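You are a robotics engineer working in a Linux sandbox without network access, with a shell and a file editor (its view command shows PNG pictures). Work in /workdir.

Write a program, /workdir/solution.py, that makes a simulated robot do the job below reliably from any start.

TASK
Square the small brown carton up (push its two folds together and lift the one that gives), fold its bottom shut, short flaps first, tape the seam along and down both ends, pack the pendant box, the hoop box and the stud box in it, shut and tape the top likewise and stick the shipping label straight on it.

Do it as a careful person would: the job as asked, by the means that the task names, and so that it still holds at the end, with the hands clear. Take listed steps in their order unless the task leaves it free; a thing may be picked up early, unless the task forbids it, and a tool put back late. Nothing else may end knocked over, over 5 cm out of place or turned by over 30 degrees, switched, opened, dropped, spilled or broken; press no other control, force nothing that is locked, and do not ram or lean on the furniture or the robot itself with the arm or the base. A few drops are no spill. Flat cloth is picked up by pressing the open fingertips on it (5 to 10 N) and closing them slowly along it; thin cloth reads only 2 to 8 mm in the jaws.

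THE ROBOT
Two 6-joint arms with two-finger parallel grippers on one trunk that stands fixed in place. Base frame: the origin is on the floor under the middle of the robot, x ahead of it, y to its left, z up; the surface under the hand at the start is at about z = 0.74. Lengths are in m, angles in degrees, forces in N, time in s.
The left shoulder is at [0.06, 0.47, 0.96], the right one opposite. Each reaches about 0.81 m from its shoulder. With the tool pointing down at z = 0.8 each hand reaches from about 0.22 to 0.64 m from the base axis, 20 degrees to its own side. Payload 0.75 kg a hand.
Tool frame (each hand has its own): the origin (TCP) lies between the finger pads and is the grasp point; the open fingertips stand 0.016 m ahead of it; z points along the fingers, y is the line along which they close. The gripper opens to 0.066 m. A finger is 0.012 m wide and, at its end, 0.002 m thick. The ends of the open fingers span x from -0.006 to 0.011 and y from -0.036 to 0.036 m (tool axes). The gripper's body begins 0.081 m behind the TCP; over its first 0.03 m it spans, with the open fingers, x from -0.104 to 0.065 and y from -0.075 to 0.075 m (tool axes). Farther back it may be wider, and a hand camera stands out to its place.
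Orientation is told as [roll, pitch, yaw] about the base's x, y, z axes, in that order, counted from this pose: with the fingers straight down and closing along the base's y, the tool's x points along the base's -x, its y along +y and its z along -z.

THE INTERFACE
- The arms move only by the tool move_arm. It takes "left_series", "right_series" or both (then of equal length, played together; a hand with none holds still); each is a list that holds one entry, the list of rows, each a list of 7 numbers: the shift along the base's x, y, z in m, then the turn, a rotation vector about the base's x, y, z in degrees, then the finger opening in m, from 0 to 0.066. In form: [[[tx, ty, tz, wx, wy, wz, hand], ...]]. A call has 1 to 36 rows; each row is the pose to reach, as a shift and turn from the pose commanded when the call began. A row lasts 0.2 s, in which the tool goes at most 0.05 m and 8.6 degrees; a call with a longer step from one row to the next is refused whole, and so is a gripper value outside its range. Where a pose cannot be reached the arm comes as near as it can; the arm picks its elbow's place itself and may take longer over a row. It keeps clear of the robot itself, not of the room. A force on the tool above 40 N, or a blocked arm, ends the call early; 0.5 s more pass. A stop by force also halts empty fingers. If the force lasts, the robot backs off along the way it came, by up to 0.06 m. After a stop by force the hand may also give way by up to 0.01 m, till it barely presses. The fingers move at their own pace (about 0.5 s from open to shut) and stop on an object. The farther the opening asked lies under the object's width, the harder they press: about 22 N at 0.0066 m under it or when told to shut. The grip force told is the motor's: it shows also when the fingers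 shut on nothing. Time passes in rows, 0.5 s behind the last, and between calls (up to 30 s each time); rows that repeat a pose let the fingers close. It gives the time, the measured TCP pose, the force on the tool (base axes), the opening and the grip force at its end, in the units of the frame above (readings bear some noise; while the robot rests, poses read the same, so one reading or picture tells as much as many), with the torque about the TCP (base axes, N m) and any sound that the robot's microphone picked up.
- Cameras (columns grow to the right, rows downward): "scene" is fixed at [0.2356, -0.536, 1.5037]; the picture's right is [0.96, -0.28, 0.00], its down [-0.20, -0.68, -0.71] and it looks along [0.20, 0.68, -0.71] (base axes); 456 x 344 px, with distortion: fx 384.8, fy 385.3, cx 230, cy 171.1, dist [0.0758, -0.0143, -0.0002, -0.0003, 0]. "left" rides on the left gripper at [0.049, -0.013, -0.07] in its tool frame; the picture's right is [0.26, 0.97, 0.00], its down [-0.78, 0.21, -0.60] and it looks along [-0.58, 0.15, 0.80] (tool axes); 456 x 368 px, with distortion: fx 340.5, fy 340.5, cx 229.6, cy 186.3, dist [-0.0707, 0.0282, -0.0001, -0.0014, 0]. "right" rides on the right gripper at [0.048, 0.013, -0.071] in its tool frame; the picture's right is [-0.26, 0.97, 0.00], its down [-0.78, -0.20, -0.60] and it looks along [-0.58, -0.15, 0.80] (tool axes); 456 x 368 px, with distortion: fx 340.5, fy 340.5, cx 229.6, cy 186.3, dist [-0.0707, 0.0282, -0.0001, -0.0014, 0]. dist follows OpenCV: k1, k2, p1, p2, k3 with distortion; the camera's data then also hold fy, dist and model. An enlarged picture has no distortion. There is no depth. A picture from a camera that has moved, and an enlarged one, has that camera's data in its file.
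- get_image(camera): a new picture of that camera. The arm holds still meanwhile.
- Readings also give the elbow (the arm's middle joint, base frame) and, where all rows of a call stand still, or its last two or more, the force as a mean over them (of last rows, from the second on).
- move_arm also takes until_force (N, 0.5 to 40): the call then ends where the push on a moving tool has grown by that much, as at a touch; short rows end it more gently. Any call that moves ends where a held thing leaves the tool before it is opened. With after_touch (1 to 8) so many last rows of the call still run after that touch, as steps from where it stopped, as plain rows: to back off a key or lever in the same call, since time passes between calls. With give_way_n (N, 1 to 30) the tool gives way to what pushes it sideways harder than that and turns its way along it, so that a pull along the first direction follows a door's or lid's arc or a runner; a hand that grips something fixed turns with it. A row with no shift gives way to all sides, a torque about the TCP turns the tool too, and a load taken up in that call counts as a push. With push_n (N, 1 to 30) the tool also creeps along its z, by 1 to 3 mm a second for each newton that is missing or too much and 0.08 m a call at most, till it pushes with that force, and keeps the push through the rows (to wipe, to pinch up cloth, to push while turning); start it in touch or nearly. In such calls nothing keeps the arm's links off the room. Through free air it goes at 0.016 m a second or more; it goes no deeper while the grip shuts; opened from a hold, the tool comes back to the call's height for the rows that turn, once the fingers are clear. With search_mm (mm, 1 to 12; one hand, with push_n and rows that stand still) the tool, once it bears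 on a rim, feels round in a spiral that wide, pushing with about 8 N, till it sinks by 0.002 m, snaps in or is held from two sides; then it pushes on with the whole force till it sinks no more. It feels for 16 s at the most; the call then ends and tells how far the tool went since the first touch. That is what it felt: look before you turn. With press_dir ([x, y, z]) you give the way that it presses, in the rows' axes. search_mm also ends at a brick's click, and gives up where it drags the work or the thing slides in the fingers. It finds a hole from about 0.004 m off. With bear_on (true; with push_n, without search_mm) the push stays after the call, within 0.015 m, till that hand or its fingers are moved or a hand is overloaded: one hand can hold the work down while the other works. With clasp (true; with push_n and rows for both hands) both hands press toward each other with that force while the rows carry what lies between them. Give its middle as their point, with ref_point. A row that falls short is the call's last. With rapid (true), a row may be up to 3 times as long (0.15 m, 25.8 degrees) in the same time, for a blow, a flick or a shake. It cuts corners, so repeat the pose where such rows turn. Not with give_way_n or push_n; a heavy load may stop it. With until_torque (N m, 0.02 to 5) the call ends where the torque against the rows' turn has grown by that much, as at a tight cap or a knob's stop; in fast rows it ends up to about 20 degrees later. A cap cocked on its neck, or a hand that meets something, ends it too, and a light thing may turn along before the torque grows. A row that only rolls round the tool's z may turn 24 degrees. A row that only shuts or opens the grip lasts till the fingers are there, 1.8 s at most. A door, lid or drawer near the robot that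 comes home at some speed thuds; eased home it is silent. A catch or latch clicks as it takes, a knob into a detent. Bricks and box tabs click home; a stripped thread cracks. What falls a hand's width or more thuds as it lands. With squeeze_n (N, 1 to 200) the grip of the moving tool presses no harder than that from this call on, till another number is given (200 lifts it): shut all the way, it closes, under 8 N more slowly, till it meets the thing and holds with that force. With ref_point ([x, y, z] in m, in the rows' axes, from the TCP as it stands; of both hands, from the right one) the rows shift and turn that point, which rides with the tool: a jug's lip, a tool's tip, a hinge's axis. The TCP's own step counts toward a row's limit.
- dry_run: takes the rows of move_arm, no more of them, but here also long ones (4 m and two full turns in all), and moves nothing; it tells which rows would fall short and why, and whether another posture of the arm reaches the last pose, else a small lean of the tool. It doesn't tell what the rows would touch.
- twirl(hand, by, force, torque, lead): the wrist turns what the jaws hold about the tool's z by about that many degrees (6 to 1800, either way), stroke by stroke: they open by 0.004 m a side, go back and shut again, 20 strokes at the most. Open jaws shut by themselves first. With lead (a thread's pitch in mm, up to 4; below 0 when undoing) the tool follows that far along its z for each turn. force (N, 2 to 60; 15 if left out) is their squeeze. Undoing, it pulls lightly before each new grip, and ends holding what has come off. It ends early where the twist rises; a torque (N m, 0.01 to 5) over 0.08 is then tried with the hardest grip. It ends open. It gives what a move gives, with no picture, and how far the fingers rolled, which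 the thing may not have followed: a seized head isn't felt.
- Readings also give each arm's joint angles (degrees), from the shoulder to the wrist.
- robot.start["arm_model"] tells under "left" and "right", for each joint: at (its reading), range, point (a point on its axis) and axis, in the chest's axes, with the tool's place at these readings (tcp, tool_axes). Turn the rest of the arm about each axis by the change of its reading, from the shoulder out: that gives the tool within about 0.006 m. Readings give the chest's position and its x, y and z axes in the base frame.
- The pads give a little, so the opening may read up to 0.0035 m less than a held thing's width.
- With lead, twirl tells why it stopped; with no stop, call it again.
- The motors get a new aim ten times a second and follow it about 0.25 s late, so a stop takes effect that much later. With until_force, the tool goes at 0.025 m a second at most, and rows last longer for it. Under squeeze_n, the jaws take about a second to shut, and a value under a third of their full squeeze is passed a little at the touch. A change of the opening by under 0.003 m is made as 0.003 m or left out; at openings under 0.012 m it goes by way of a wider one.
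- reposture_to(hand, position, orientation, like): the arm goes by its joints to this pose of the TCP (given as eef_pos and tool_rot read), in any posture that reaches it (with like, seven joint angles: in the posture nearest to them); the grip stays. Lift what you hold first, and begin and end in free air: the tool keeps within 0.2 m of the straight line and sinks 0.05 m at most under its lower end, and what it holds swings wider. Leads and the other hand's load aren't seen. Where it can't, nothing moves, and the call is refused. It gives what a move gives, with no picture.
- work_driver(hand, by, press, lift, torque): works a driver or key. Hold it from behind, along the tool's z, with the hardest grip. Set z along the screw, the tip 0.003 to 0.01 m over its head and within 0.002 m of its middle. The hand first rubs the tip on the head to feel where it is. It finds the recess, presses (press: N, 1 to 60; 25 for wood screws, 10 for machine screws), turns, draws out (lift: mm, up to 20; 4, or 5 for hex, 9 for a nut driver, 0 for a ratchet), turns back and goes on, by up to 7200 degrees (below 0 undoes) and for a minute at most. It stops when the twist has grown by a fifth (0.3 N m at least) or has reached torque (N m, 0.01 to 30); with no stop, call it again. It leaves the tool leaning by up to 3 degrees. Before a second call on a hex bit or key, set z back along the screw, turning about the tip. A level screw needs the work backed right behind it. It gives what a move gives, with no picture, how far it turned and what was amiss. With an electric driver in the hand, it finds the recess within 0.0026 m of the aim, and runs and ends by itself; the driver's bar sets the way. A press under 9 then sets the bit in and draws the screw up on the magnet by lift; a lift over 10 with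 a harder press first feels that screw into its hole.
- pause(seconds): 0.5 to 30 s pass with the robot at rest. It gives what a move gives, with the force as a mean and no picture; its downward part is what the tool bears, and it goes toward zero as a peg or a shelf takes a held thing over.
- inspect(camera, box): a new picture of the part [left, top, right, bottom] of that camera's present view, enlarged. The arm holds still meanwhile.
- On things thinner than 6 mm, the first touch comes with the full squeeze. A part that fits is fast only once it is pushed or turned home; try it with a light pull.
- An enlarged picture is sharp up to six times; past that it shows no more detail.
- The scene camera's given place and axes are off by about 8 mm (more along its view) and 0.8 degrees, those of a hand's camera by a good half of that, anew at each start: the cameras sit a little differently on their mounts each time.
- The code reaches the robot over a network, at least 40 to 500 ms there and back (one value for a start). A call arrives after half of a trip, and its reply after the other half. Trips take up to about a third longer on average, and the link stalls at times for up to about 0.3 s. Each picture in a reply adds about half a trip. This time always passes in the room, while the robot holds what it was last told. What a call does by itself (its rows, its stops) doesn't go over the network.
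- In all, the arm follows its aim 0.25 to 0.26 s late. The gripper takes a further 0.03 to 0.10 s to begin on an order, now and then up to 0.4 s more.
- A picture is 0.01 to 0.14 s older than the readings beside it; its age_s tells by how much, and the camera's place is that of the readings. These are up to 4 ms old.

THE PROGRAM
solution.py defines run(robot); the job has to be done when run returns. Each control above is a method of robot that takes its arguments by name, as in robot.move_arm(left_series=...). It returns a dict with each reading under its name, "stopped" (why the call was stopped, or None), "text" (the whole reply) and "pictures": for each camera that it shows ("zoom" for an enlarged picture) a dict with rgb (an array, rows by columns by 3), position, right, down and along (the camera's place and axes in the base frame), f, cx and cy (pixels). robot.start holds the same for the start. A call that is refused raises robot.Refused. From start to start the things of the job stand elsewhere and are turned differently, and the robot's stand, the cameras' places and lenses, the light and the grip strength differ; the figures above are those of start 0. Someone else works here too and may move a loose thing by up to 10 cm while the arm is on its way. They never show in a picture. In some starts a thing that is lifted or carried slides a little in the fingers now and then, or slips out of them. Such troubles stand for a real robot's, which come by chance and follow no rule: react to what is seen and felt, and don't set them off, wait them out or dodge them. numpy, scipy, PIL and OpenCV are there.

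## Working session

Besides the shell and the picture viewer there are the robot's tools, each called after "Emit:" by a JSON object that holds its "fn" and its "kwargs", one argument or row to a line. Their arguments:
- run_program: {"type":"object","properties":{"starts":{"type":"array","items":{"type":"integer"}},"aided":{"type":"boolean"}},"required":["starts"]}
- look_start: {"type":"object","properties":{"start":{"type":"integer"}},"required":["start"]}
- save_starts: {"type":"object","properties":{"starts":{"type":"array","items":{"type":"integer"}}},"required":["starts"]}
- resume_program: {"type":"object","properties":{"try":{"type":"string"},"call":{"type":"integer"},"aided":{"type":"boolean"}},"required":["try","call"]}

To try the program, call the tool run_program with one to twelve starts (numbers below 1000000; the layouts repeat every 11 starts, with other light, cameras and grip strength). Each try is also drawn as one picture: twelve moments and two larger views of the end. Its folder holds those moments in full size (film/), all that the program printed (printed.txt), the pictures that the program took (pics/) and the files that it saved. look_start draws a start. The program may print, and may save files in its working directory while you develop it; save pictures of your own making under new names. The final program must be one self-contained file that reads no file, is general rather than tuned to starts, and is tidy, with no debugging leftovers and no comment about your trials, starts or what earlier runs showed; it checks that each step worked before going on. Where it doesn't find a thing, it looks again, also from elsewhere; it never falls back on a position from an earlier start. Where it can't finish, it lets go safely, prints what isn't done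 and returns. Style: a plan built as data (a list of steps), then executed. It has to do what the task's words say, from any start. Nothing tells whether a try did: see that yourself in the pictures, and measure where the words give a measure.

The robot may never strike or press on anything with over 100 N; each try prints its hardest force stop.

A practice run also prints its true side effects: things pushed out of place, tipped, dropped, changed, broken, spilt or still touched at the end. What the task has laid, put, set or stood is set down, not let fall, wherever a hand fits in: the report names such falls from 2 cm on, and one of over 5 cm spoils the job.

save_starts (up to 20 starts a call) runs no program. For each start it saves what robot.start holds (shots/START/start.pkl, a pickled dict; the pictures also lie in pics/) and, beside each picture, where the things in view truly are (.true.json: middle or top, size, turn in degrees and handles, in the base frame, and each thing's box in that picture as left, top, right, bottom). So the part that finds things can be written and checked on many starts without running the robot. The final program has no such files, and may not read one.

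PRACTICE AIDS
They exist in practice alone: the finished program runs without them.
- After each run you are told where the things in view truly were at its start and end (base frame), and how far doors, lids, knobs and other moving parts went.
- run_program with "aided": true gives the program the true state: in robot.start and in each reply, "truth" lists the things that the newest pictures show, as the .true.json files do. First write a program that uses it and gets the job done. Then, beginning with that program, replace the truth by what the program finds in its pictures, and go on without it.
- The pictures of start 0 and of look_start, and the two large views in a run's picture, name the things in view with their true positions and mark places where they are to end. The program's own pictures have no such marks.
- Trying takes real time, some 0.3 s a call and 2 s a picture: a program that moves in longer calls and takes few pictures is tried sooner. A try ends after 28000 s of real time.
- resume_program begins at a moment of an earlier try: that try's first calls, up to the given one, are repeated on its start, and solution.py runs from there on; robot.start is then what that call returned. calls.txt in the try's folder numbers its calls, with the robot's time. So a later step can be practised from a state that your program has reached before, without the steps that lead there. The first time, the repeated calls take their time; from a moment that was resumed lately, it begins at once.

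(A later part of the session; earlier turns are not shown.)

View /workdir/pics/m.png

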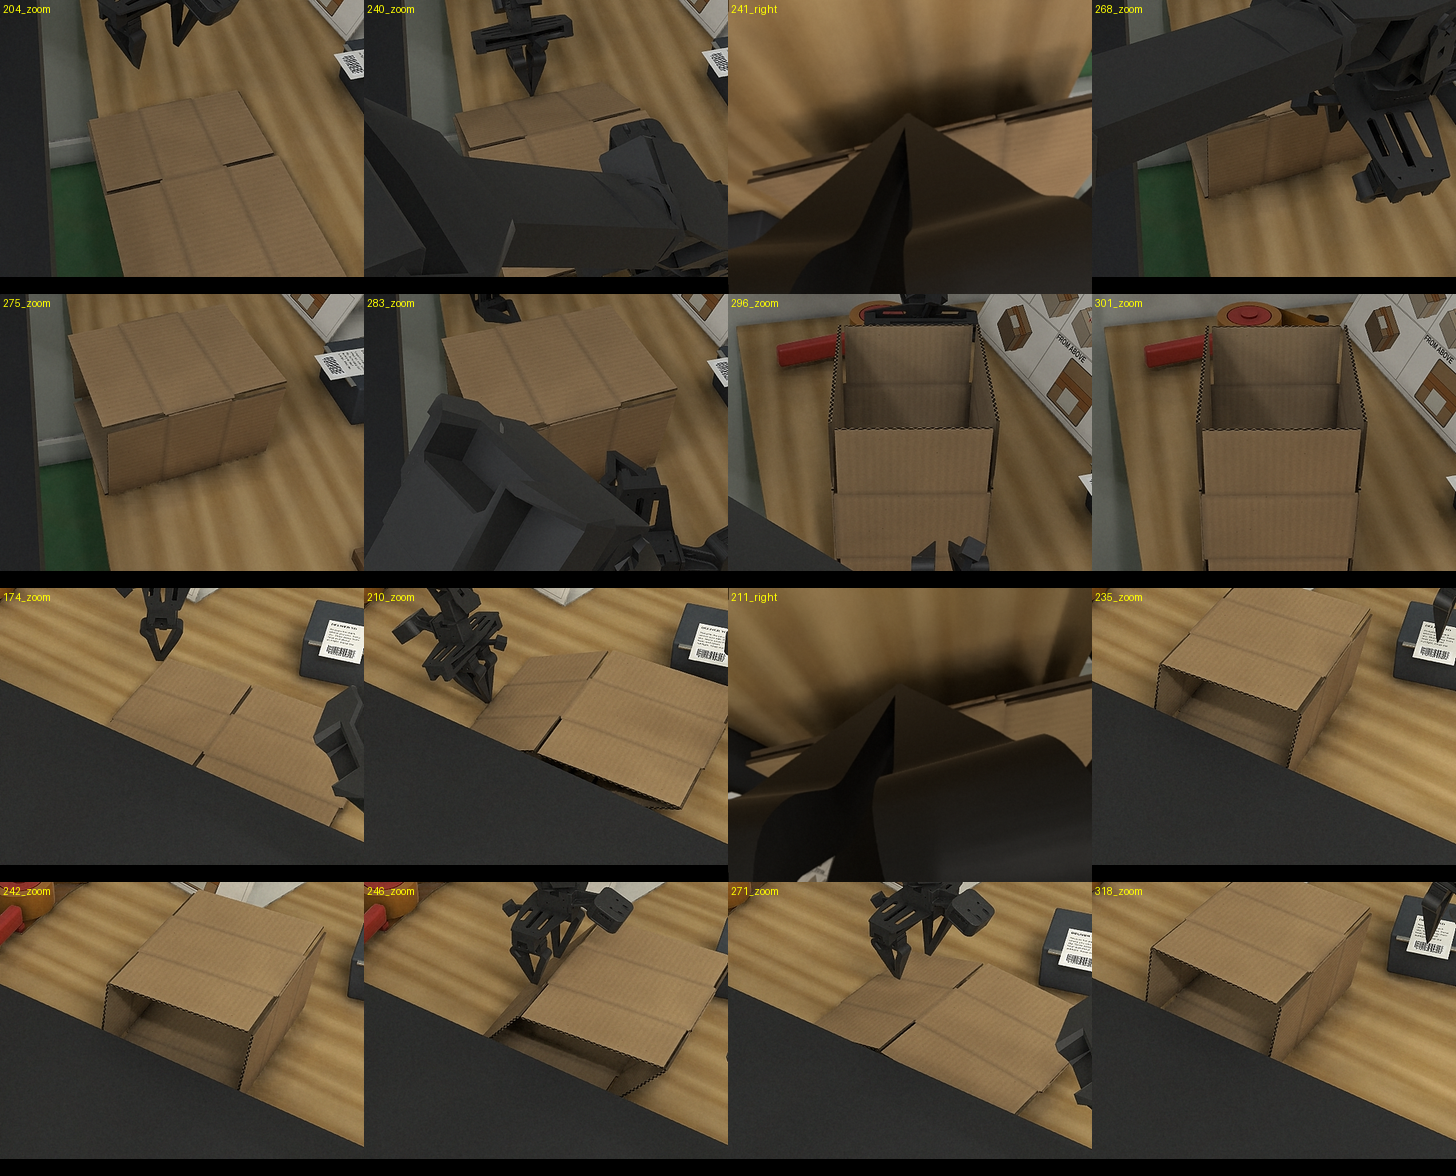

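```bash
cd /workdir && cat dev/rec.py; cat src/e_job.py; grep -n "class Blank" -A75 src/d_things.py
```

```text
import sys,json,glob,numpy as np
from PIL import Image
np.set_printoptions(precision=3,suppress=True,linewidth=190)
exec(open('/workdir/dev/solution_155.py').read())
def V(f):
    p=json.load(open(f+'.json')); p['rgb']=np.array(Image.open(f+'.png').convert('RGB')); return View(p).place(np.zeros(30))
def centre_of(v,z):
    r=v.axes@v.local_rays(np.array(v.size)/2); return v.eye+r*(z-v.eye[2])/r[2]
if __name__=='__main__':
    d='runs/156_start1073/pics/'
    K=Carton('carton'); K.legs=False
    for n in sorted(int(f.split('/')[-1].split('_')[0]) for f in glob.glob(d+'*_zoom.png')):
        if 490<n<700: print(n,centre_of(V(f'{d}{n}_zoom'),K.level))
    v=V(d+'595_zoom'); c=centre_of(v,K.level)
    for dx in (0,0.004):
      for phi in (90,):
        K.values=np.r_[c[:2]+dx,-90,phi,0,0,0,0]
        for folds in FOLD_STATES:
            s,x=K.best([v],np.r_[K.values[:4],folds],K.stray,np.arange(-9,10,3.),K.stray/8); print(folds,'%.2f'%s,x)
        K.recognise([v],FOLD_STATES); print(K.values,K.update([v]),K.quality,K.values)


# ---------------------------------------------------------------- looking and reaching

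PARK = {'left': np.array([0.0, -40, 135, 0, 75, 0]), 'right': np.array([-50.0, -40, 135, 0, 75, 0])}
# Postures from which the hand cameras see the table from many sides.
LOOKS = np.array([[82, -10, 138, -85, 57, -25], [28, 17, 82, 7, 76, -80], [25, 4, 96, 9, 57, -117],
                  [6, 17, 97, -108, -88, -146], [6, -2, 140, 101, 69, 16], [87, 28, 80, 110, -64, 41],
                  [86, 43, 61, 108, -93, 87], [85, -9, 139, 89, -64, 149], [51, 46, 37, 8, 86, 122],
                  [59, 36, 58, -3, 81, 78]], float)
SIGHT = unit([-0.43, 0, 0.89])      # the way in which a hand camera looks past the fingers


class Bench:
    """Knows where the things are, and gets the hands to them."""

    def __init__(self, robot):
        self.bot = Bot(robot)
        self.left, self.right = self.hands = self.bot.hands
        self.eyes = Eyes(self.bot)
        self.boxes = {name: Box(name) for name in BOX_HUES}
        self.label, self.gun, self.blank, self.carton = Label('label'), Gun('tape gun'), Blank('carton'), Carton('carton')

    def park(self, *hands):
        for hand in hands or self.hands:
            if abs(hand.q - PARK[hand.side]).max() > 3:
                self.bot.move_joints(hand, PARK[hand.side])

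    def put_back(self, hand):
        """Sets down what a hand holds, the way it was taken up."""
        (above, *lift), posture = hand.taken
        self.bot.move_joints(hand, posture)
        hand.load, hand.taken = NOTHING, None
        self.bot.go(hand, *lift[-2::-1], step=0.008)
        self.bot.grip(hand, above[2])
        self.bot.fly(hand, above, step=0.015)

    def let_go(self):
        """Draws the hands back from wherever they are, puts back what they hold and parks them."""
        for hand in self.hands:
            hand.halt()
            if hand.width < 0.01 and hand.taken:
                hand.load, hand.taken = NOTHING, None
            if hand.pos[2] < TABLE + 0.27:
                back = -0.04 * at_height(hand.R[:, 2], 0) ** 3
                with contextlib.suppress(Failed):
                    self.bot.fly(hand, (hand.p + back + 0.02 * UP,),
                                 (at_height(hand.p + back, max(hand.p[2] + 0.06, TABLE + 0.23)),), step=0.012)
        for hand in self.hands:
            with contextlib.suppress(Failed):
                if hand.taken:
                    self.put_back(hand)
                self.park(hand)

    def survey(self):
        """Looks at the table from many sides, which tells the errors of joints and cameras, and finds all things."""
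        blocks = self.bot.blocks
        blocks.update(things=Block((0.6, 0), (0.9, 1.4), TABLE + 0.11), back=Block((0.85, 0), (0.56, 1.4), 1.1),
                      wall=Block((0.5, 0.83), (1, 0.4), 1.6))
        for hand in self.hands:
            self.bot.hop(hand, hand.q - [0, 2, 0, 0, 0, 0])
        self.park()
        views = [self.eyes.zoom(np.array([x, y, LID]), 0.17) for x, y in ((.42, -.1), (.42, .15), (.42, .4), (.62, .2))]
        views = [view for view in views if view]
        for hand in self.hands:
            for q in LOOKS:
                self.bot.move_joints(hand, q)
                views.append(self.eyes.look(hand))
            self.park(hand)
        self.eyes.calibrate(views)
        self.note_room(likeness(views, GRID + TABLE * UP, WOOD, True))
        things = [*self.boxes.values(), self.label, self.gun, self.blank]
        doubtful = [thing for thing in things if not thing.update(views, near=False) or thing.quality < thing.enough + 0.08]
        if doubtful:
            views += self.scan()
        for thing in things:
            if thing in doubtful and not thing.update(views, near=False):
                raise Failed(f'the {thing.name} is not to be seen')
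            self.note(thing)
        del blocks['things'], blocks['back']
        blocks['wall'] = Block((0.5, self.gun.values[1] + 0.335), (1, 0.4), 1.6)
        self.lane = np.array([max(self.edge + 0.075, 0.315), -0.3])
        self.queue = sorted(self.boxes, key=lambda name: norm(self.boxes[name].values[:2] - self.lane))

    def note_room(self, wood):
        """Has the arms keep clear of what stands round the bare part of the table, given a map of where wood shows."""
        blocks, front = self.bot.blocks, bare_up_to(wood, 0.4, -0.65, -0.3)
        blocks['leaflet'] = Block((bare_up_to(wood, 0.5, 0.25, 0.38) + 0.25, 0.275), (0.4, 0.35), 1.1)
        blocks['display'] = Block([(front + 0.2, -0.65), (front + 0.27, -0.65)], (0.4, 0.6), np.array([TABLE + 0.05, 1.1]))
        self.edge = table_edge(wood)

    def note(self, thing):
        """Has the arms keep clear of a thing."""
        along, yaw = thing.axes[:, 0], thing.values[2]
        if isinstance(thing, Box):
            block = Block(thing.centre, BOX[:2], LID, yaw)
        elif thing is self.label:
            block = Block(thing.centre + 0.026 * along, (0.142, 0.12), LABEL_LEVEL, yaw)
        elif thing is self.gun:
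            middles = thing.centre + np.array([(-0.12, -0.027, 0), (0, 0, 0), (0.08, -0.04, 0)]) @ thing.axes.T
            block = Block(middles, [(0.14, 0.03), (0.112, 0.112), (0.1, 0.08)], thing.level - np.array([0.01, 0, 0]), yaw)
        elif thing is self.blank:
            run, rise = 2 * HALF_WIDE * toward(thing.values[3])[:2]
            block = Block(thing.centre + run / 2 * along, (0.21 + abs(run), 0.24), TABLE + 2 * CARD + rise, yaw)
        else:
            block = Block(thing.centre, (0.208, 0.158), thing.level + 0.008 + FLAP * cos(thing.folds.min()), yaw)
        self.bot.blocks[thing.name] = block

    def glance(self, thing):
        """Pictures of a thing from all cameras that face it."""
        views = [self.eyes.zoom(thing.centre, thing.radius)]
        for hand in self.hands:
            ray = (thing.centre - hand.pos) @ hand.rot - LENS * [1, hand.sign, 1]
            if 0.1 < norm(ray) < 0.6 and unit(ray) @ (LENS_AXES[:, 2] * [1, hand.sign, 1]) > cos(28):
                views.append(self.eyes.look(hand))
        views = [view for view in views if view]
        for view, hand in itertools.product(views, self.hands):
            middles, radii = hand.balls(hand.q_read + hand.offset)
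            view.cover(middles[0, len(GRIPPER):-6], radii[len(GRIPPER):-6])
        return views

    def peer(self, hand, point, aside=0, leans=(0, 15, -15, 30)):
        """Holds a hand's camera over a place, if it can."""
        course = heading(point - hand.shoulder)
        for lean, distance, swing in itertools.product(leans, (0.28, 0.22), (aside, aside / 2, -20, 20)):
            axes = tilt(course + swing, lean)
            pose = point - axes @ (distance * SIGHT + LENS), axes, OPEN
            q = self.bot.posture_for(hand, [pose], margin=0.03)
            if q is not None and self.bot.apart(hand, q)[0] > 0.05:
                self.bot.travel(hand, [pose])
                return True
        return False

    def peers(self, thing, hands, aside=0):
        """Pictures of a thing from those hands that can be held over it, one after the other."""
        views = []
        for hand in hands:
            if self.peer(hand, thing.centre, aside):
                views.append(self.eyes.look(hand))
                self.park(hand)
        return views

    def overview(self, thing):
        """Pictures of a thing with no arm over it: from the scene camera, and from a hand if the arms hide it from that."""
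        views = self.glance(thing)
        points = corners_of(thing.shape(thing.values))
        if not any((view.shows(view.project(points)) & ~view.at(view.arms, view.project(points))).mean() > 0.7 for view in views):
            views += self.peers(thing, self.hands)
        return views

    def scan(self):
        """Pictures of the whole table from above."""
        views = []
        for hand in self.hands:
            for x, y in ((0.4, 0.55), (0.4, 0.4), (0.35, 0.15), (0.5, 0.1)):
                if self.peer(hand, np.array([x, hand.sign * y, LID]), -20):
                    views.append(self.eyes.look(hand))
            self.park(hand)
        return views

    def seek(self, thing, free=None):
        """Looks for a thing from elsewhere, with the hands that are free."""
        free, views = self.hands if free is None else free, []
        for aside in (0, 40, -40) if free else ():
            self.park(*free)
            views += [self.eyes.zoom(thing.centre, thing.radius + 0.1)] * (aside == 0) + self.peers(thing, free, aside)
            if thing.update([view for view in views if view]):
                return
        if len(free) < 2 or not thing.update([view for view in views if view] + self.scan(), near=False):
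            raise Failed(f'the {thing.name} is not to be seen')

    def find(self, thing, free=None):
        """Looks where a thing is now."""
        if not thing.update(self.glance(thing)):
            self.seek(thing, free)
        self.note(thing)

    def choose(self, route, options, ignore=()):
        """The first option, a hand and what else a route takes, with which that hand can go the route."""
        return next((option for option in options if self.bot.posture_for(option[0], route(*option), ignore) is not None), None)

    def line_up(self, thing, go, free=None):
        """Has go() bring the hands near a thing, and again till they are near where it is seen from there."""
        sought = False
        for _ in range(4):
            go()
            before = thing.values
            if thing.update(self.glance(thing)) or sought:
                self.note(thing)
                if norm(thing.values[:2] - before[:2]) < 0.025 and abs(wrap(thing.values[2] - before[2], 180)) < 12:
                    return go()
            else:
                self.seek(thing, free)
                self.note(thing)
                sought = True
        raise Failed(f'the {thing.name} does not stay where it is seen')

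    def approach(self, thing, route, options, ignore=(), free=None):
        """Brings a hand to the start of a route at a thing. Gives the hand and the route."""
        def go():
            option = self.choose(route, options, (thing.name, *ignore))
            if option is None:
                raise Failed(f'no hand gets at the {thing.name}')
            self.bot.travel(option[0], route(*option), (thing.name, *ignore))
            return option[0], route(*option)

        return self.line_up(thing, go, free)

    def drag(self, thing, hands, spot, top, moves):
        """Presses the spread fingertips on a spot of a thing and draws it along the table.
        The moves tell the spot's shift in x and y and the turn, from the start on; it makes as many as the arm can."""
        def route(hand, count, lean, way):
            axes = tilt(thing.values[2] + way, lean)
            tip = at_height(thing.centre + thing.axes @ spot, top + 0.003)
            return [by_tip(tip + 0.09 * UP + 0.03 * axes[:, 0], axes, OPEN), by_tip(tip, axes),
                    *[by_tip(tip + at_height(move, 0), spin(move[2]) @ axes) for move in moves[:count]]]

        options = itertools.product(hands, range(len(moves), 0, -1), (0, 12, 24), (0, 180) if thing is self.blank else (90, -90))
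        before = thing.centre
        hand, (_, start, *path) = self.approach(thing, route, list(options), ['table', *self.boxes])
        if norm(thing.centre - before) > 0.025:
            return
        legs = np.diff([start[0], *[pose[0] for pose in path]], axis=0)
        self.bot.fly(hand, (start[0] + 0.012 * UP,))
        self.bot.go(hand, start, step=0.006)
        self.bot.go(hand, start, start, start, *path[:-1], (path[-1][0] + 0.004 * unit(legs[-1]), path[-1][1]),
                    step=max(0.012, norm(legs).sum() / 26), push_n=7)
        self.bot.shift(hand, 0.05 * UP, step=0.02)
        self.bot.hop(hand, hand.q - [0, 4, 0, 0, 0, 0])
        move = moves[len(path) - 1]
        shift = at_height(move, 0) + (np.eye(3) - spin(move[2])) @ thing.axes @ spot
        thing.values = thing.values + np.r_[shift[:2], move[2], np.zeros(len(thing.values) - 3)]
        self.note(thing)
180:class Blank(Thing):
181-    """The carton on its side: x, y and yaw of the wall on the table, and the angle at which the next one rises."""
182-    radius, enough, sure, spread = 0.23, 0.42, 0.68, [0.01, 0.01, 5, 3]
183-
184-    @property
185-    def hinge(self):
186-        """The middle of the right edge of the wall on the table."""
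187-        return self.centre + HALF_LONG * self.axes[:, 0] + CARD / 2 * UP
188-
189-    def shape(self, values):
190-        axes = np.c_[toward(values[2]), UP, toward(values[2] - 90)]
191-        middle = at_height(values, TABLE + CARD) + axes @ (HALF_WIDE * toward(values[3]))
192-        return placed(carton_solids(values[3], None, True), middle, axes)
193-
194-    def around(self, views):
195-        if self.values[3] < 10:
196-            return [self.best(views, self.values, 0.12, np.arange(-60, 61, 3.0), 0.006, 3)]
197-        return [self.best(views, np.r_[self.values[:3], rise], 0.12, np.arange(-12, 13, 4.0), 0.006, 1)
198-                for rise in range(4, 95, 8)]
199-
200-    def anywhere(self, views):
201-        if self.values[3] > 10:
202-            return [self.best(views, np.r_[self.values[:3], rise], 0.2, np.arange(-36, 37, 6.0), 0.008, 1)
203-                    for rise in range(4, 95, 8)]
204-
205-        def outline(values):
206-            return placed([slab((-0.177, 0.177), (-0.12, 0.12), (0, 2 * CARD))], at_height(values, TABLE), spin(values[2]))
207-
208-        patch, results = np.array([0.42, 0.15, TABLE]), []
209-        for x, y, yaw in sweep(self.facing(views, patch), outline, patch * [1, 1, 0], 0.24, np.arange(0, 180, 3.0), 0.008):
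210-            for way in (yaw, yaw - 180):
211-                guess = np.r_[[x, y] - HALF_WIDE * toward(way)[:2], way, 2]
212-                results.append(self.best(views, guess, 0.009, np.arange(-3, 4, 1.5), 0.003, 1))
213-        return results
214-
215-
216-class Carton(Thing):
217-    """The carton on end: x, y and yaw, the angle of its corners, and how far the four upper flaps are folded."""
218-    radius, stray, enough, sure, spread = 0.17, 0.048, 0.28, 0.45, [0.01, 0.01, 5, 4, 6, 6, 6, 6]
219-    legs = True     # the lower flaps are still open, and it stands on them
220-    bent = False    # the folding of the upper flaps has begun
221-    taped = 0       # the length of the upper seam that is taped, from its right end on
222-
223-    @property
224-    def middle(self):
225-        return at_height(self.values, TABLE + LONG_RIM + (FLAP if self.legs else CARD / 2))
226-
227-    @property
228-    def level(self):
229-        return self.middle[2] + SHORT_RIM
230-
231-    @property
232-    def folds(self):
233-        return self.values[4:]
234-
235-    def shape(self, values):
236-        folds, tape = values[4:], []
237-        if self.taped:
238-            folds = np.where(folds > 75, 90, folds)
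239-            tape = [slab(HALF_LONG + CARD - np.array([self.taped, 0]), (-0.024, 0.024), LONG_RIM + np.array([0.002, 0.0025]))]
240-        return placed(carton_solids(values[3], folds, self.legs) + tape, at_height(values, self.middle[2]), spin(values[2]))
241-
242-    def around(self, views):
243-        return [self.best(views, self.values, 0.12, np.arange(-36, 37, 4.0), 0.006, 3)]
244-
245-    def anywhere(self, views):
246-        return [self.best(views, self.values, 0.2, np.arange(-90, 90, 5.0), 0.008, 4)]
247-
248-    def recognise(self, views, states):
249-        """Finds which of several states the flaps are in, and how far the long ones are folded."""
250-        fits = [self.best(views, np.r_[self.values[:4], folds], self.stray, np.arange(-9, 10, 3.0), self.stray / 8)
251-                for folds in states]
252-        self.values = max(fits, key=lambda pair: pair[0])[1]
253-        if 15 < self.folds[2] < 75:
254-            self.taped = 0
255-            for k in (2, 3):
```

```bash
cd /workdir && cat src/y_plan.py; sed -n 205,245p runs/162_start1079/calls.txt | cut -c1-220
```

```text
# ---------------------------------------------------------------- the plan

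class Job(Erecting, Taping, Packing, Labelling):
    def do(self, steps):
        """Carries out the steps of one stage, and begins it again where one of them fails."""
        for _ in range(ATTEMPTS):
            try:
                for name, *arguments in steps:
                    getattr(self, name)(*arguments)
                return True
            except Exception as trouble:
                print(f'{name}: {trouble}')
                self.let_go()
        return False


ATTEMPTS = 4
FOLDING = [('place_for_folding',), ('fold_short_flaps',), ('hold_short_flaps',), ('fold_near_flap',), ('fold_far_flap',)]
TAPING = [('place_for_taping',), ('take_gun',), ('raise_gun',), ('hold_top',), ('start_tape',), ('run_tape',), ('end_tape',),
          ('lay_gun',), ('check_tape',)]
PLAN = [
    ('find the things', [('survey',)]),
    ('set the boxes aside', [('clear_boxes',)]),
    ('square the carton up', [('see_blank',), ('slide_blank',), ('lift_fold',), ('overbend',)]),
    ('stand the carton bottom up', [('stand_up',)]),
    ('fold the bottom shut', [*FOLDING, ('true_up',)]),
    ('tape the bottom', TAPING),
    ('put the tape gun back', [('restore_gun',)]),
    ('turn the carton over', [('turn_over',)]),
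    ('pack the pendant box', [('place_for_packing',), ('pack', 'pendant box', 1)]),
    ('pack the hoop box', [('place_for_packing',), ('pack', 'hoop box', -1)]),
    ('pack the stud box', [('place_for_packing',), ('pack', 'stud box', 0)]),
    ('fold the top shut', FOLDING),
    ('tape the top', TAPING),
    ('put the tape gun back', [('restore_gun',)]),
    ('take the label', [('place_for_label',), ('take_label',), ('bring_label',), ('check_feeder',)]),
    ('stick the label on', [('lay_label',), ('stick_label',)]),
]


def run(robot):
    job = Job(robot)
    for number, (_, steps) in enumerate(PLAN):
        if not job.do(steps):
            print('Not done:', '; '.join(what for what, _ in PLAN[number:]))
            return
205 340.7 s reposture_to
206 342.4 s reposture_to
207 344.1 s reposture_to
208 344.3 s inspect
209 353.2 s move_arm
210 355.4 s reposture_to
211 355.6 s inspect
212 355.8 s get_image
213 365.8 s reposture_to
214 365.9 s inspect
215 366.3 s get_image
216 376.3 s reposture_to
217 377.6 s reposture_to
218 377.7 s inspect
219 378.0 s get_image
220 390.8 s reposture_to
221 391.0 s inspect
222 391.3 s get_image
223 401.6 s reposture_to
224 402.9 s move_arm
225 404.0 s move_arm
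226 406.7 s move_arm
227 408.0 s move_arm
228 409.0 s reposture_to
229 410.3 s reposture_to
230 410.5 s inspect
231 410.8 s get_image
232 423.3 s reposture_to
233 423.5 s inspect
234 423.8 s get_image
235 433.9 s reposture_to
236 435.2 s move_arm
237 436.3 s move_arm
238 438.8 s move_arm
239 440.1 s move_arm
240 441.0 s reposture_to
241 442.3 s reposture_to
242 442.5 s inspect
243 442.7 s get_image
244 453.6 s move_arm
245 455.2 s reposture_to
```

```bash
cd /workdir && sed -n 1,75p src/d_things.py; cat src/c_fit.py | sed -n 1,140p
```

```text
# ---------------------------------------------------------------- the things of the job

HALF_LONG, HALF_WIDE, CARD = 0.1, 0.075, 0.004      # the carton's inside, and its card
LONG_RIM, SHORT_RIM, FLAP = 0.0457, 0.0418, 0.076   # the hinges' distance from the middle, and the flaps' length
BOX = np.array([0.09, 0.055, 0.034])
LABEL, LABEL_LEVEL = np.array([0.09, 0.06]), TABLE + 0.075
BOX_HUES = {'pendant box': (-0.17, 0.3, -0.4), 'hoop box': (-0.1, -0.49, 0), 'stud box': (0.52, 0.13, 0.21)}
WHITE, RED = (0.6, 0.06, 0.06), (-0.3, 0.49, 0.07)
CELL = 0.005
GRID = np.stack(np.meshgrid(np.arange(0.14, 0.8, CELL), np.arange(-0.75, 0.75, CELL), [0], indexing='ij'), -1)[:, :, 0]

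# The tape gun's axes start at its hub: x from the handle to the nose, z up as it lies on the table.
ROLLER, HANDLE, GUN_LEVEL = np.array([0.1075, -0.06, 0]), np.array([-0.0835, -0.027, 0]), TABLE + 0.029
GUN = [slab((-0.187, -0.0585), (-0.038, -0.016), (-0.015, 0.015)), drum(np.zeros(2), 0.054, (-0.024, 0.024)),
       drum(np.zeros(2), 0.038, (0.024, 0.026)), drum(ROLLER[:2], 0.0125, (-0.024, 0.026))]


def carton_solids(corner, folds, legs):
    """The walls, with those flaps that are not folded yet, and the upper flaps. x runs along the carton and z through it.
    Walls and folds go left, right, near, far."""
    long, wide = HALF_LONG * X, HALF_WIDE * toward(corner)
    walls, flaps = [], []
    for k, (middle, along) in enumerate(((-long, wide), (long, wide), (-wide, long), (wide, long))):
        out = np.cross(unit(along), UP)
        out *= np.sign(out @ middle)
        half, middle, across, rim = norm(along), middle + CARD / 2 * out, (-CARD / 2, CARD / 2), (SHORT_RIM, LONG_RIM)[k // 2]
        height = -rim - FLAP * legs, rim + FLAP * (folds is None)
        walls += placed([slab((-half, half), across, height)], middle, np.c_[unit(along), out, UP])
        if folds is not None:
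            flaps += placed([slab((0.002 - half, half - 0.002), across, (0, FLAP))], middle + rim * UP,
                            np.c_[unit(along), arc(folds[k], out, 1), arc(90 + folds[k], out, 1)])
    return walls + flaps


def likeness(views, points, hue, masked=False):
    """How much the pictures show a hue at each of the points, from 0 to 1."""
    total, seen, leeway = 0, 0, (0.45 if hue[0] > 0 else 0.9, 0.2, 0.2)
    for view in views:
        pixels = view.project(points)
        valid = view.shows(pixels) & ~(masked & view.at(view.arms, pixels))
        total, seen = total + valid * np.exp(-norm((view.at(view.hues, pixels) - hue) / leeway) ** 2), seen + valid
    return total / (seen + 0.3)


def peaks(image, count):
    """The places on the table at which a map stands out from what lies round them."""
    image = cv2.blur(image, (11, 11)) - 1.5 * cv2.blur(image, (35, 35))
    for _ in range(count):
        place = GRID[np.unravel_index(image.argmax(), image.shape)]
        image[norm(GRID - place) < 0.05] = -1
        yield place


class Thing:
    """Something to be found in pictures. Its values begin with x, y and yaw."""
    level, hue, patch = TABLE, None, None   # the height, hue and half size of a plain part round its origin
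    radius, stray, masked, enough, sure = 0.09, 0.024, True, 0.4, 0.6
    spread, turns = [0.01, 0.01, 5], np.arange(0, 180, 6.0)

    def __init__(self, name):
        self.name, self.values = name, np.zeros(len(self.spread))

    @property
    def centre(self):
        return at_height(self.values, self.level)

    @property
    def axes(self):
        return spin(self.values[2])

    def facing(self, views, point):
        """The views that show a point best."""
        views = [view for view in views if view.shows(view.project(point), 15)]


# ---------------------------------------------------------------- fitting shapes to pictures
# A solid is a convex prism: its lower and its upper ring of corners. A shape gives solids for a vector of values.

def prism(outline, low, high):
    return np.array([np.c_[outline, np.full(len(outline), z)] for z in (low, high)])


def slab(x, y, z):
    return prism([(x[0], y[0]), (x[1], y[0]), (x[1], y[1]), (x[0], y[1])], *z)


def drum(centre, radius, z):
    return prism([centre + radius * toward(a)[:2] for a in range(0, 360, 15)], *z)


def placed(solids, origin, axes):
    return [origin + solid @ axes.T for solid in solids]


def corners_of(solids):
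    return np.vstack([solid.reshape(-1, 3) for solid in solids])


def faces(solid):
    """The outward normals of the sides and the two ends, and their offsets."""
    low, high = solid
    cap = np.cross(low[1] - low[0], low[2] - low[1])
    normals = unit(np.vstack([np.cross(np.roll(low, -1, 0) - low, high - low), cap, cap]))
    points = np.vstack([low, low[0], high[0]])
    normals *= np.sign(((points - solid.mean((0, 1))) * normals).sum(1))[:, None]
    return normals, (points * normals).sum(1)


def hidden(solids, eye, points):
    covered = np.zeros(len(points), bool)
    for solid in solids:
        normals, offsets = faces(solid)
        rate = (points - eye) @ normals.T + 1e-12
        meet = (offsets - 0.0002 - normals @ eye) / rate
        covered |= np.where(rate < 0, meet, 0).max(1) < np.where(rate > 0, meet, 1).min(1).clip(max=1)
    return covered


class Edges:
    """Points along the edges of solids that can be seen from a place."""

    def __init__(self, solids, eye, spacing, only=None):
        pairs, first = [], 0
        for number, solid in enumerate(solids):
            ring = np.arange(solid.shape[1])
            normals, offsets = faces(solid)
            facing = (normals @ eye > offsets)[:-2]
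            upright = ring if len(ring) == 4 else ring[facing != np.roll(facing, 1)]
            rims = np.c_[ring, np.roll(ring, -1)]
            if only is None or number in only:
                pairs += list(first + np.vstack([rims, rims + len(ring), np.c_[upright, upright + len(ring)]]))
            first += 2 * len(ring)
        corners = corners_of(solids)
        counts = [int(norm(corners[a] - corners[b]) / spacing + 0.75) for a, b in pairs]
        self.ends = np.repeat(pairs, counts, 0).T
        self.share = np.concatenate([(np.arange(n) + 0.5) / max(n, 1) for n in counts])[:, None]
        self.keep(~hidden(solids, eye, self.points(corners)))

    def keep(self, chosen):
        self.ends, self.share = self.ends[:, chosen], self.share[chosen]

    def points(self, corners):
        return corners[self.ends[0]] * (1 - self.share) + corners[self.ends[1]] * self.share

    def across(self, view, corners):
        """The directions across the edges in a picture."""
        pixels = view.project(corners)
        return unit((pixels[self.ends[1]] - pixels[self.ends[0]] + 1e-9) @ [[0, 1], [-1, 0]])


def contrast(slopes, across):
    """How much of an edge there is across a direction."""
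    x, y = across[..., :1], across[..., 1:]
    return norm(slopes[..., 0, :] * x + slopes[..., 1, :] * y) - norm(slopes[..., 1, :] * x - slopes[..., 0, :] * y)


def trace(view, solids, reach, masked, only=None, spacing=0.007):
    """Seeks the picture's edges beside those of the solids. Gives the edge points, their pixels, the directions
    across, how far off (in m) the picture's edges lie, and how plain they are."""
    corners, edges = corners_of(solids), Edges(solids, view.eye, spacing, only)
    pixels = view.project(edges.points(corners))
    edges.keep(view.shows(pixels) & ~(masked & view.at(view.arms, pixels)))
    points, across = edges.points(corners), edges.across(view, corners)
    pixels, size = view.project(points), view.pixel_size(points)
    if not len(points):
        return edges, pixels, across, size, size
    steps = np.linspace(-1, 1, 21)
    offsets = np.maximum(reach / size, 1.5)[:, None] * steps
    probes = (pixels[:, None] + offsets[..., None] * across[:, None]).astype(np.float32)
    slopes = np.stack([cv2.remap(view.slopes[:, :, k], probes, None, cv2.INTER_LINEAR) for k in (0, 1)], 2)
    strength = contrast(slopes, across[:, None]) * ~(masked & view.at(view.arms, probes))
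    peak = (strength >= np.roll(strength, 1, 1)) & (strength > np.roll(strength, -1, 1)) & (abs(steps) < 1)
    plain = np.tanh(strength.clip(0)) * peak
    best = np.arange(len(points)), (plain * (1 - 0.6 * steps ** 2)).argmax(1)
    return edges, pixels, across, offsets[best] * size, plain[best]


def fit(views, shape, values, spread, masked=True, reaches=(0.008, 0.006, 0.004, 0.003, 0.002, 0.002)):
    """Draws the shape's edges onto those of the pictures. The values keep within about their spread of the first."""
    first = values = np.array(values, float)
    free = np.diag(spread)[np.flatnonzero(spread)]
    for reach in reaches:
        solids, moved = shape(values), np.array([corners_of(shape(values + step / 100)) for step in free])
        matrix, pull = np.eye(len(free)), free @ (first - values) / (free ** 2).sum(1)
        for view in views:
            edges, pixels, across, off, plain = trace(view, solids, reach, masked)
            size = view.pixel_size(edges.points(corners_of(solids)))
            slope = np.array([((view.project(edges.points(c)) - pixels) * across).sum(1) * size * 100 for c in moved])
            weight = plain ** 2 / (1 + (2.5 * off / reach) ** 2) / 0.003 ** 2
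            matrix, pull = matrix + slope * weight @ slope.T, pull + slope * weight @ off
        values = values + np.linalg.solve(matrix, pull) @ free
    return values


def agreement(views, solids, masked=True, only=None, reach=0.0015):
    """The share of the solids' visible edges that the pictures show."""
    plain = np.concatenate([trace(view, solids, reach, masked, only)[4] for view in views])
    return plain.sum() / (len(plain) + 5)


def sweep(views, shape, values, reach, turns, step, masked=True, count=3):
    """Tries a shape, whose first values are x, y and yaw, all over a patch of the table. Gives the best places."""
    line = np.arange(-reach, reach + 1e-6, step)
    shifts = np.array([(x, y, 0) for x in line for y in line], np.float32)
    scores = np.zeros((len(turns), len(shifts)))
    for view in views:
        width = 2 * int(0.6 * step / view.pixel_size(at_height(values, TABLE)) + 0.5) + 1
        maps = np.array([cv2.dilate(np.tanh(contrast(view.slopes, toward(a)[:2]).clip(0) / 1.5) * ~(masked & view.arms),
                                    np.ones((width, width))) for a in range(0, 180, 15)])
        maps = maps - 0.8 * np.array([cv2.blur(m, (5 * width, 5 * width)) for m in maps])
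        maps[:, [0, -1]] = maps[:, :, [0, -1]] = 0
        for k, angle in enumerate(turns):
            solids = shape(np.r_[values[:2], values[2] + angle, values[3:]])
```

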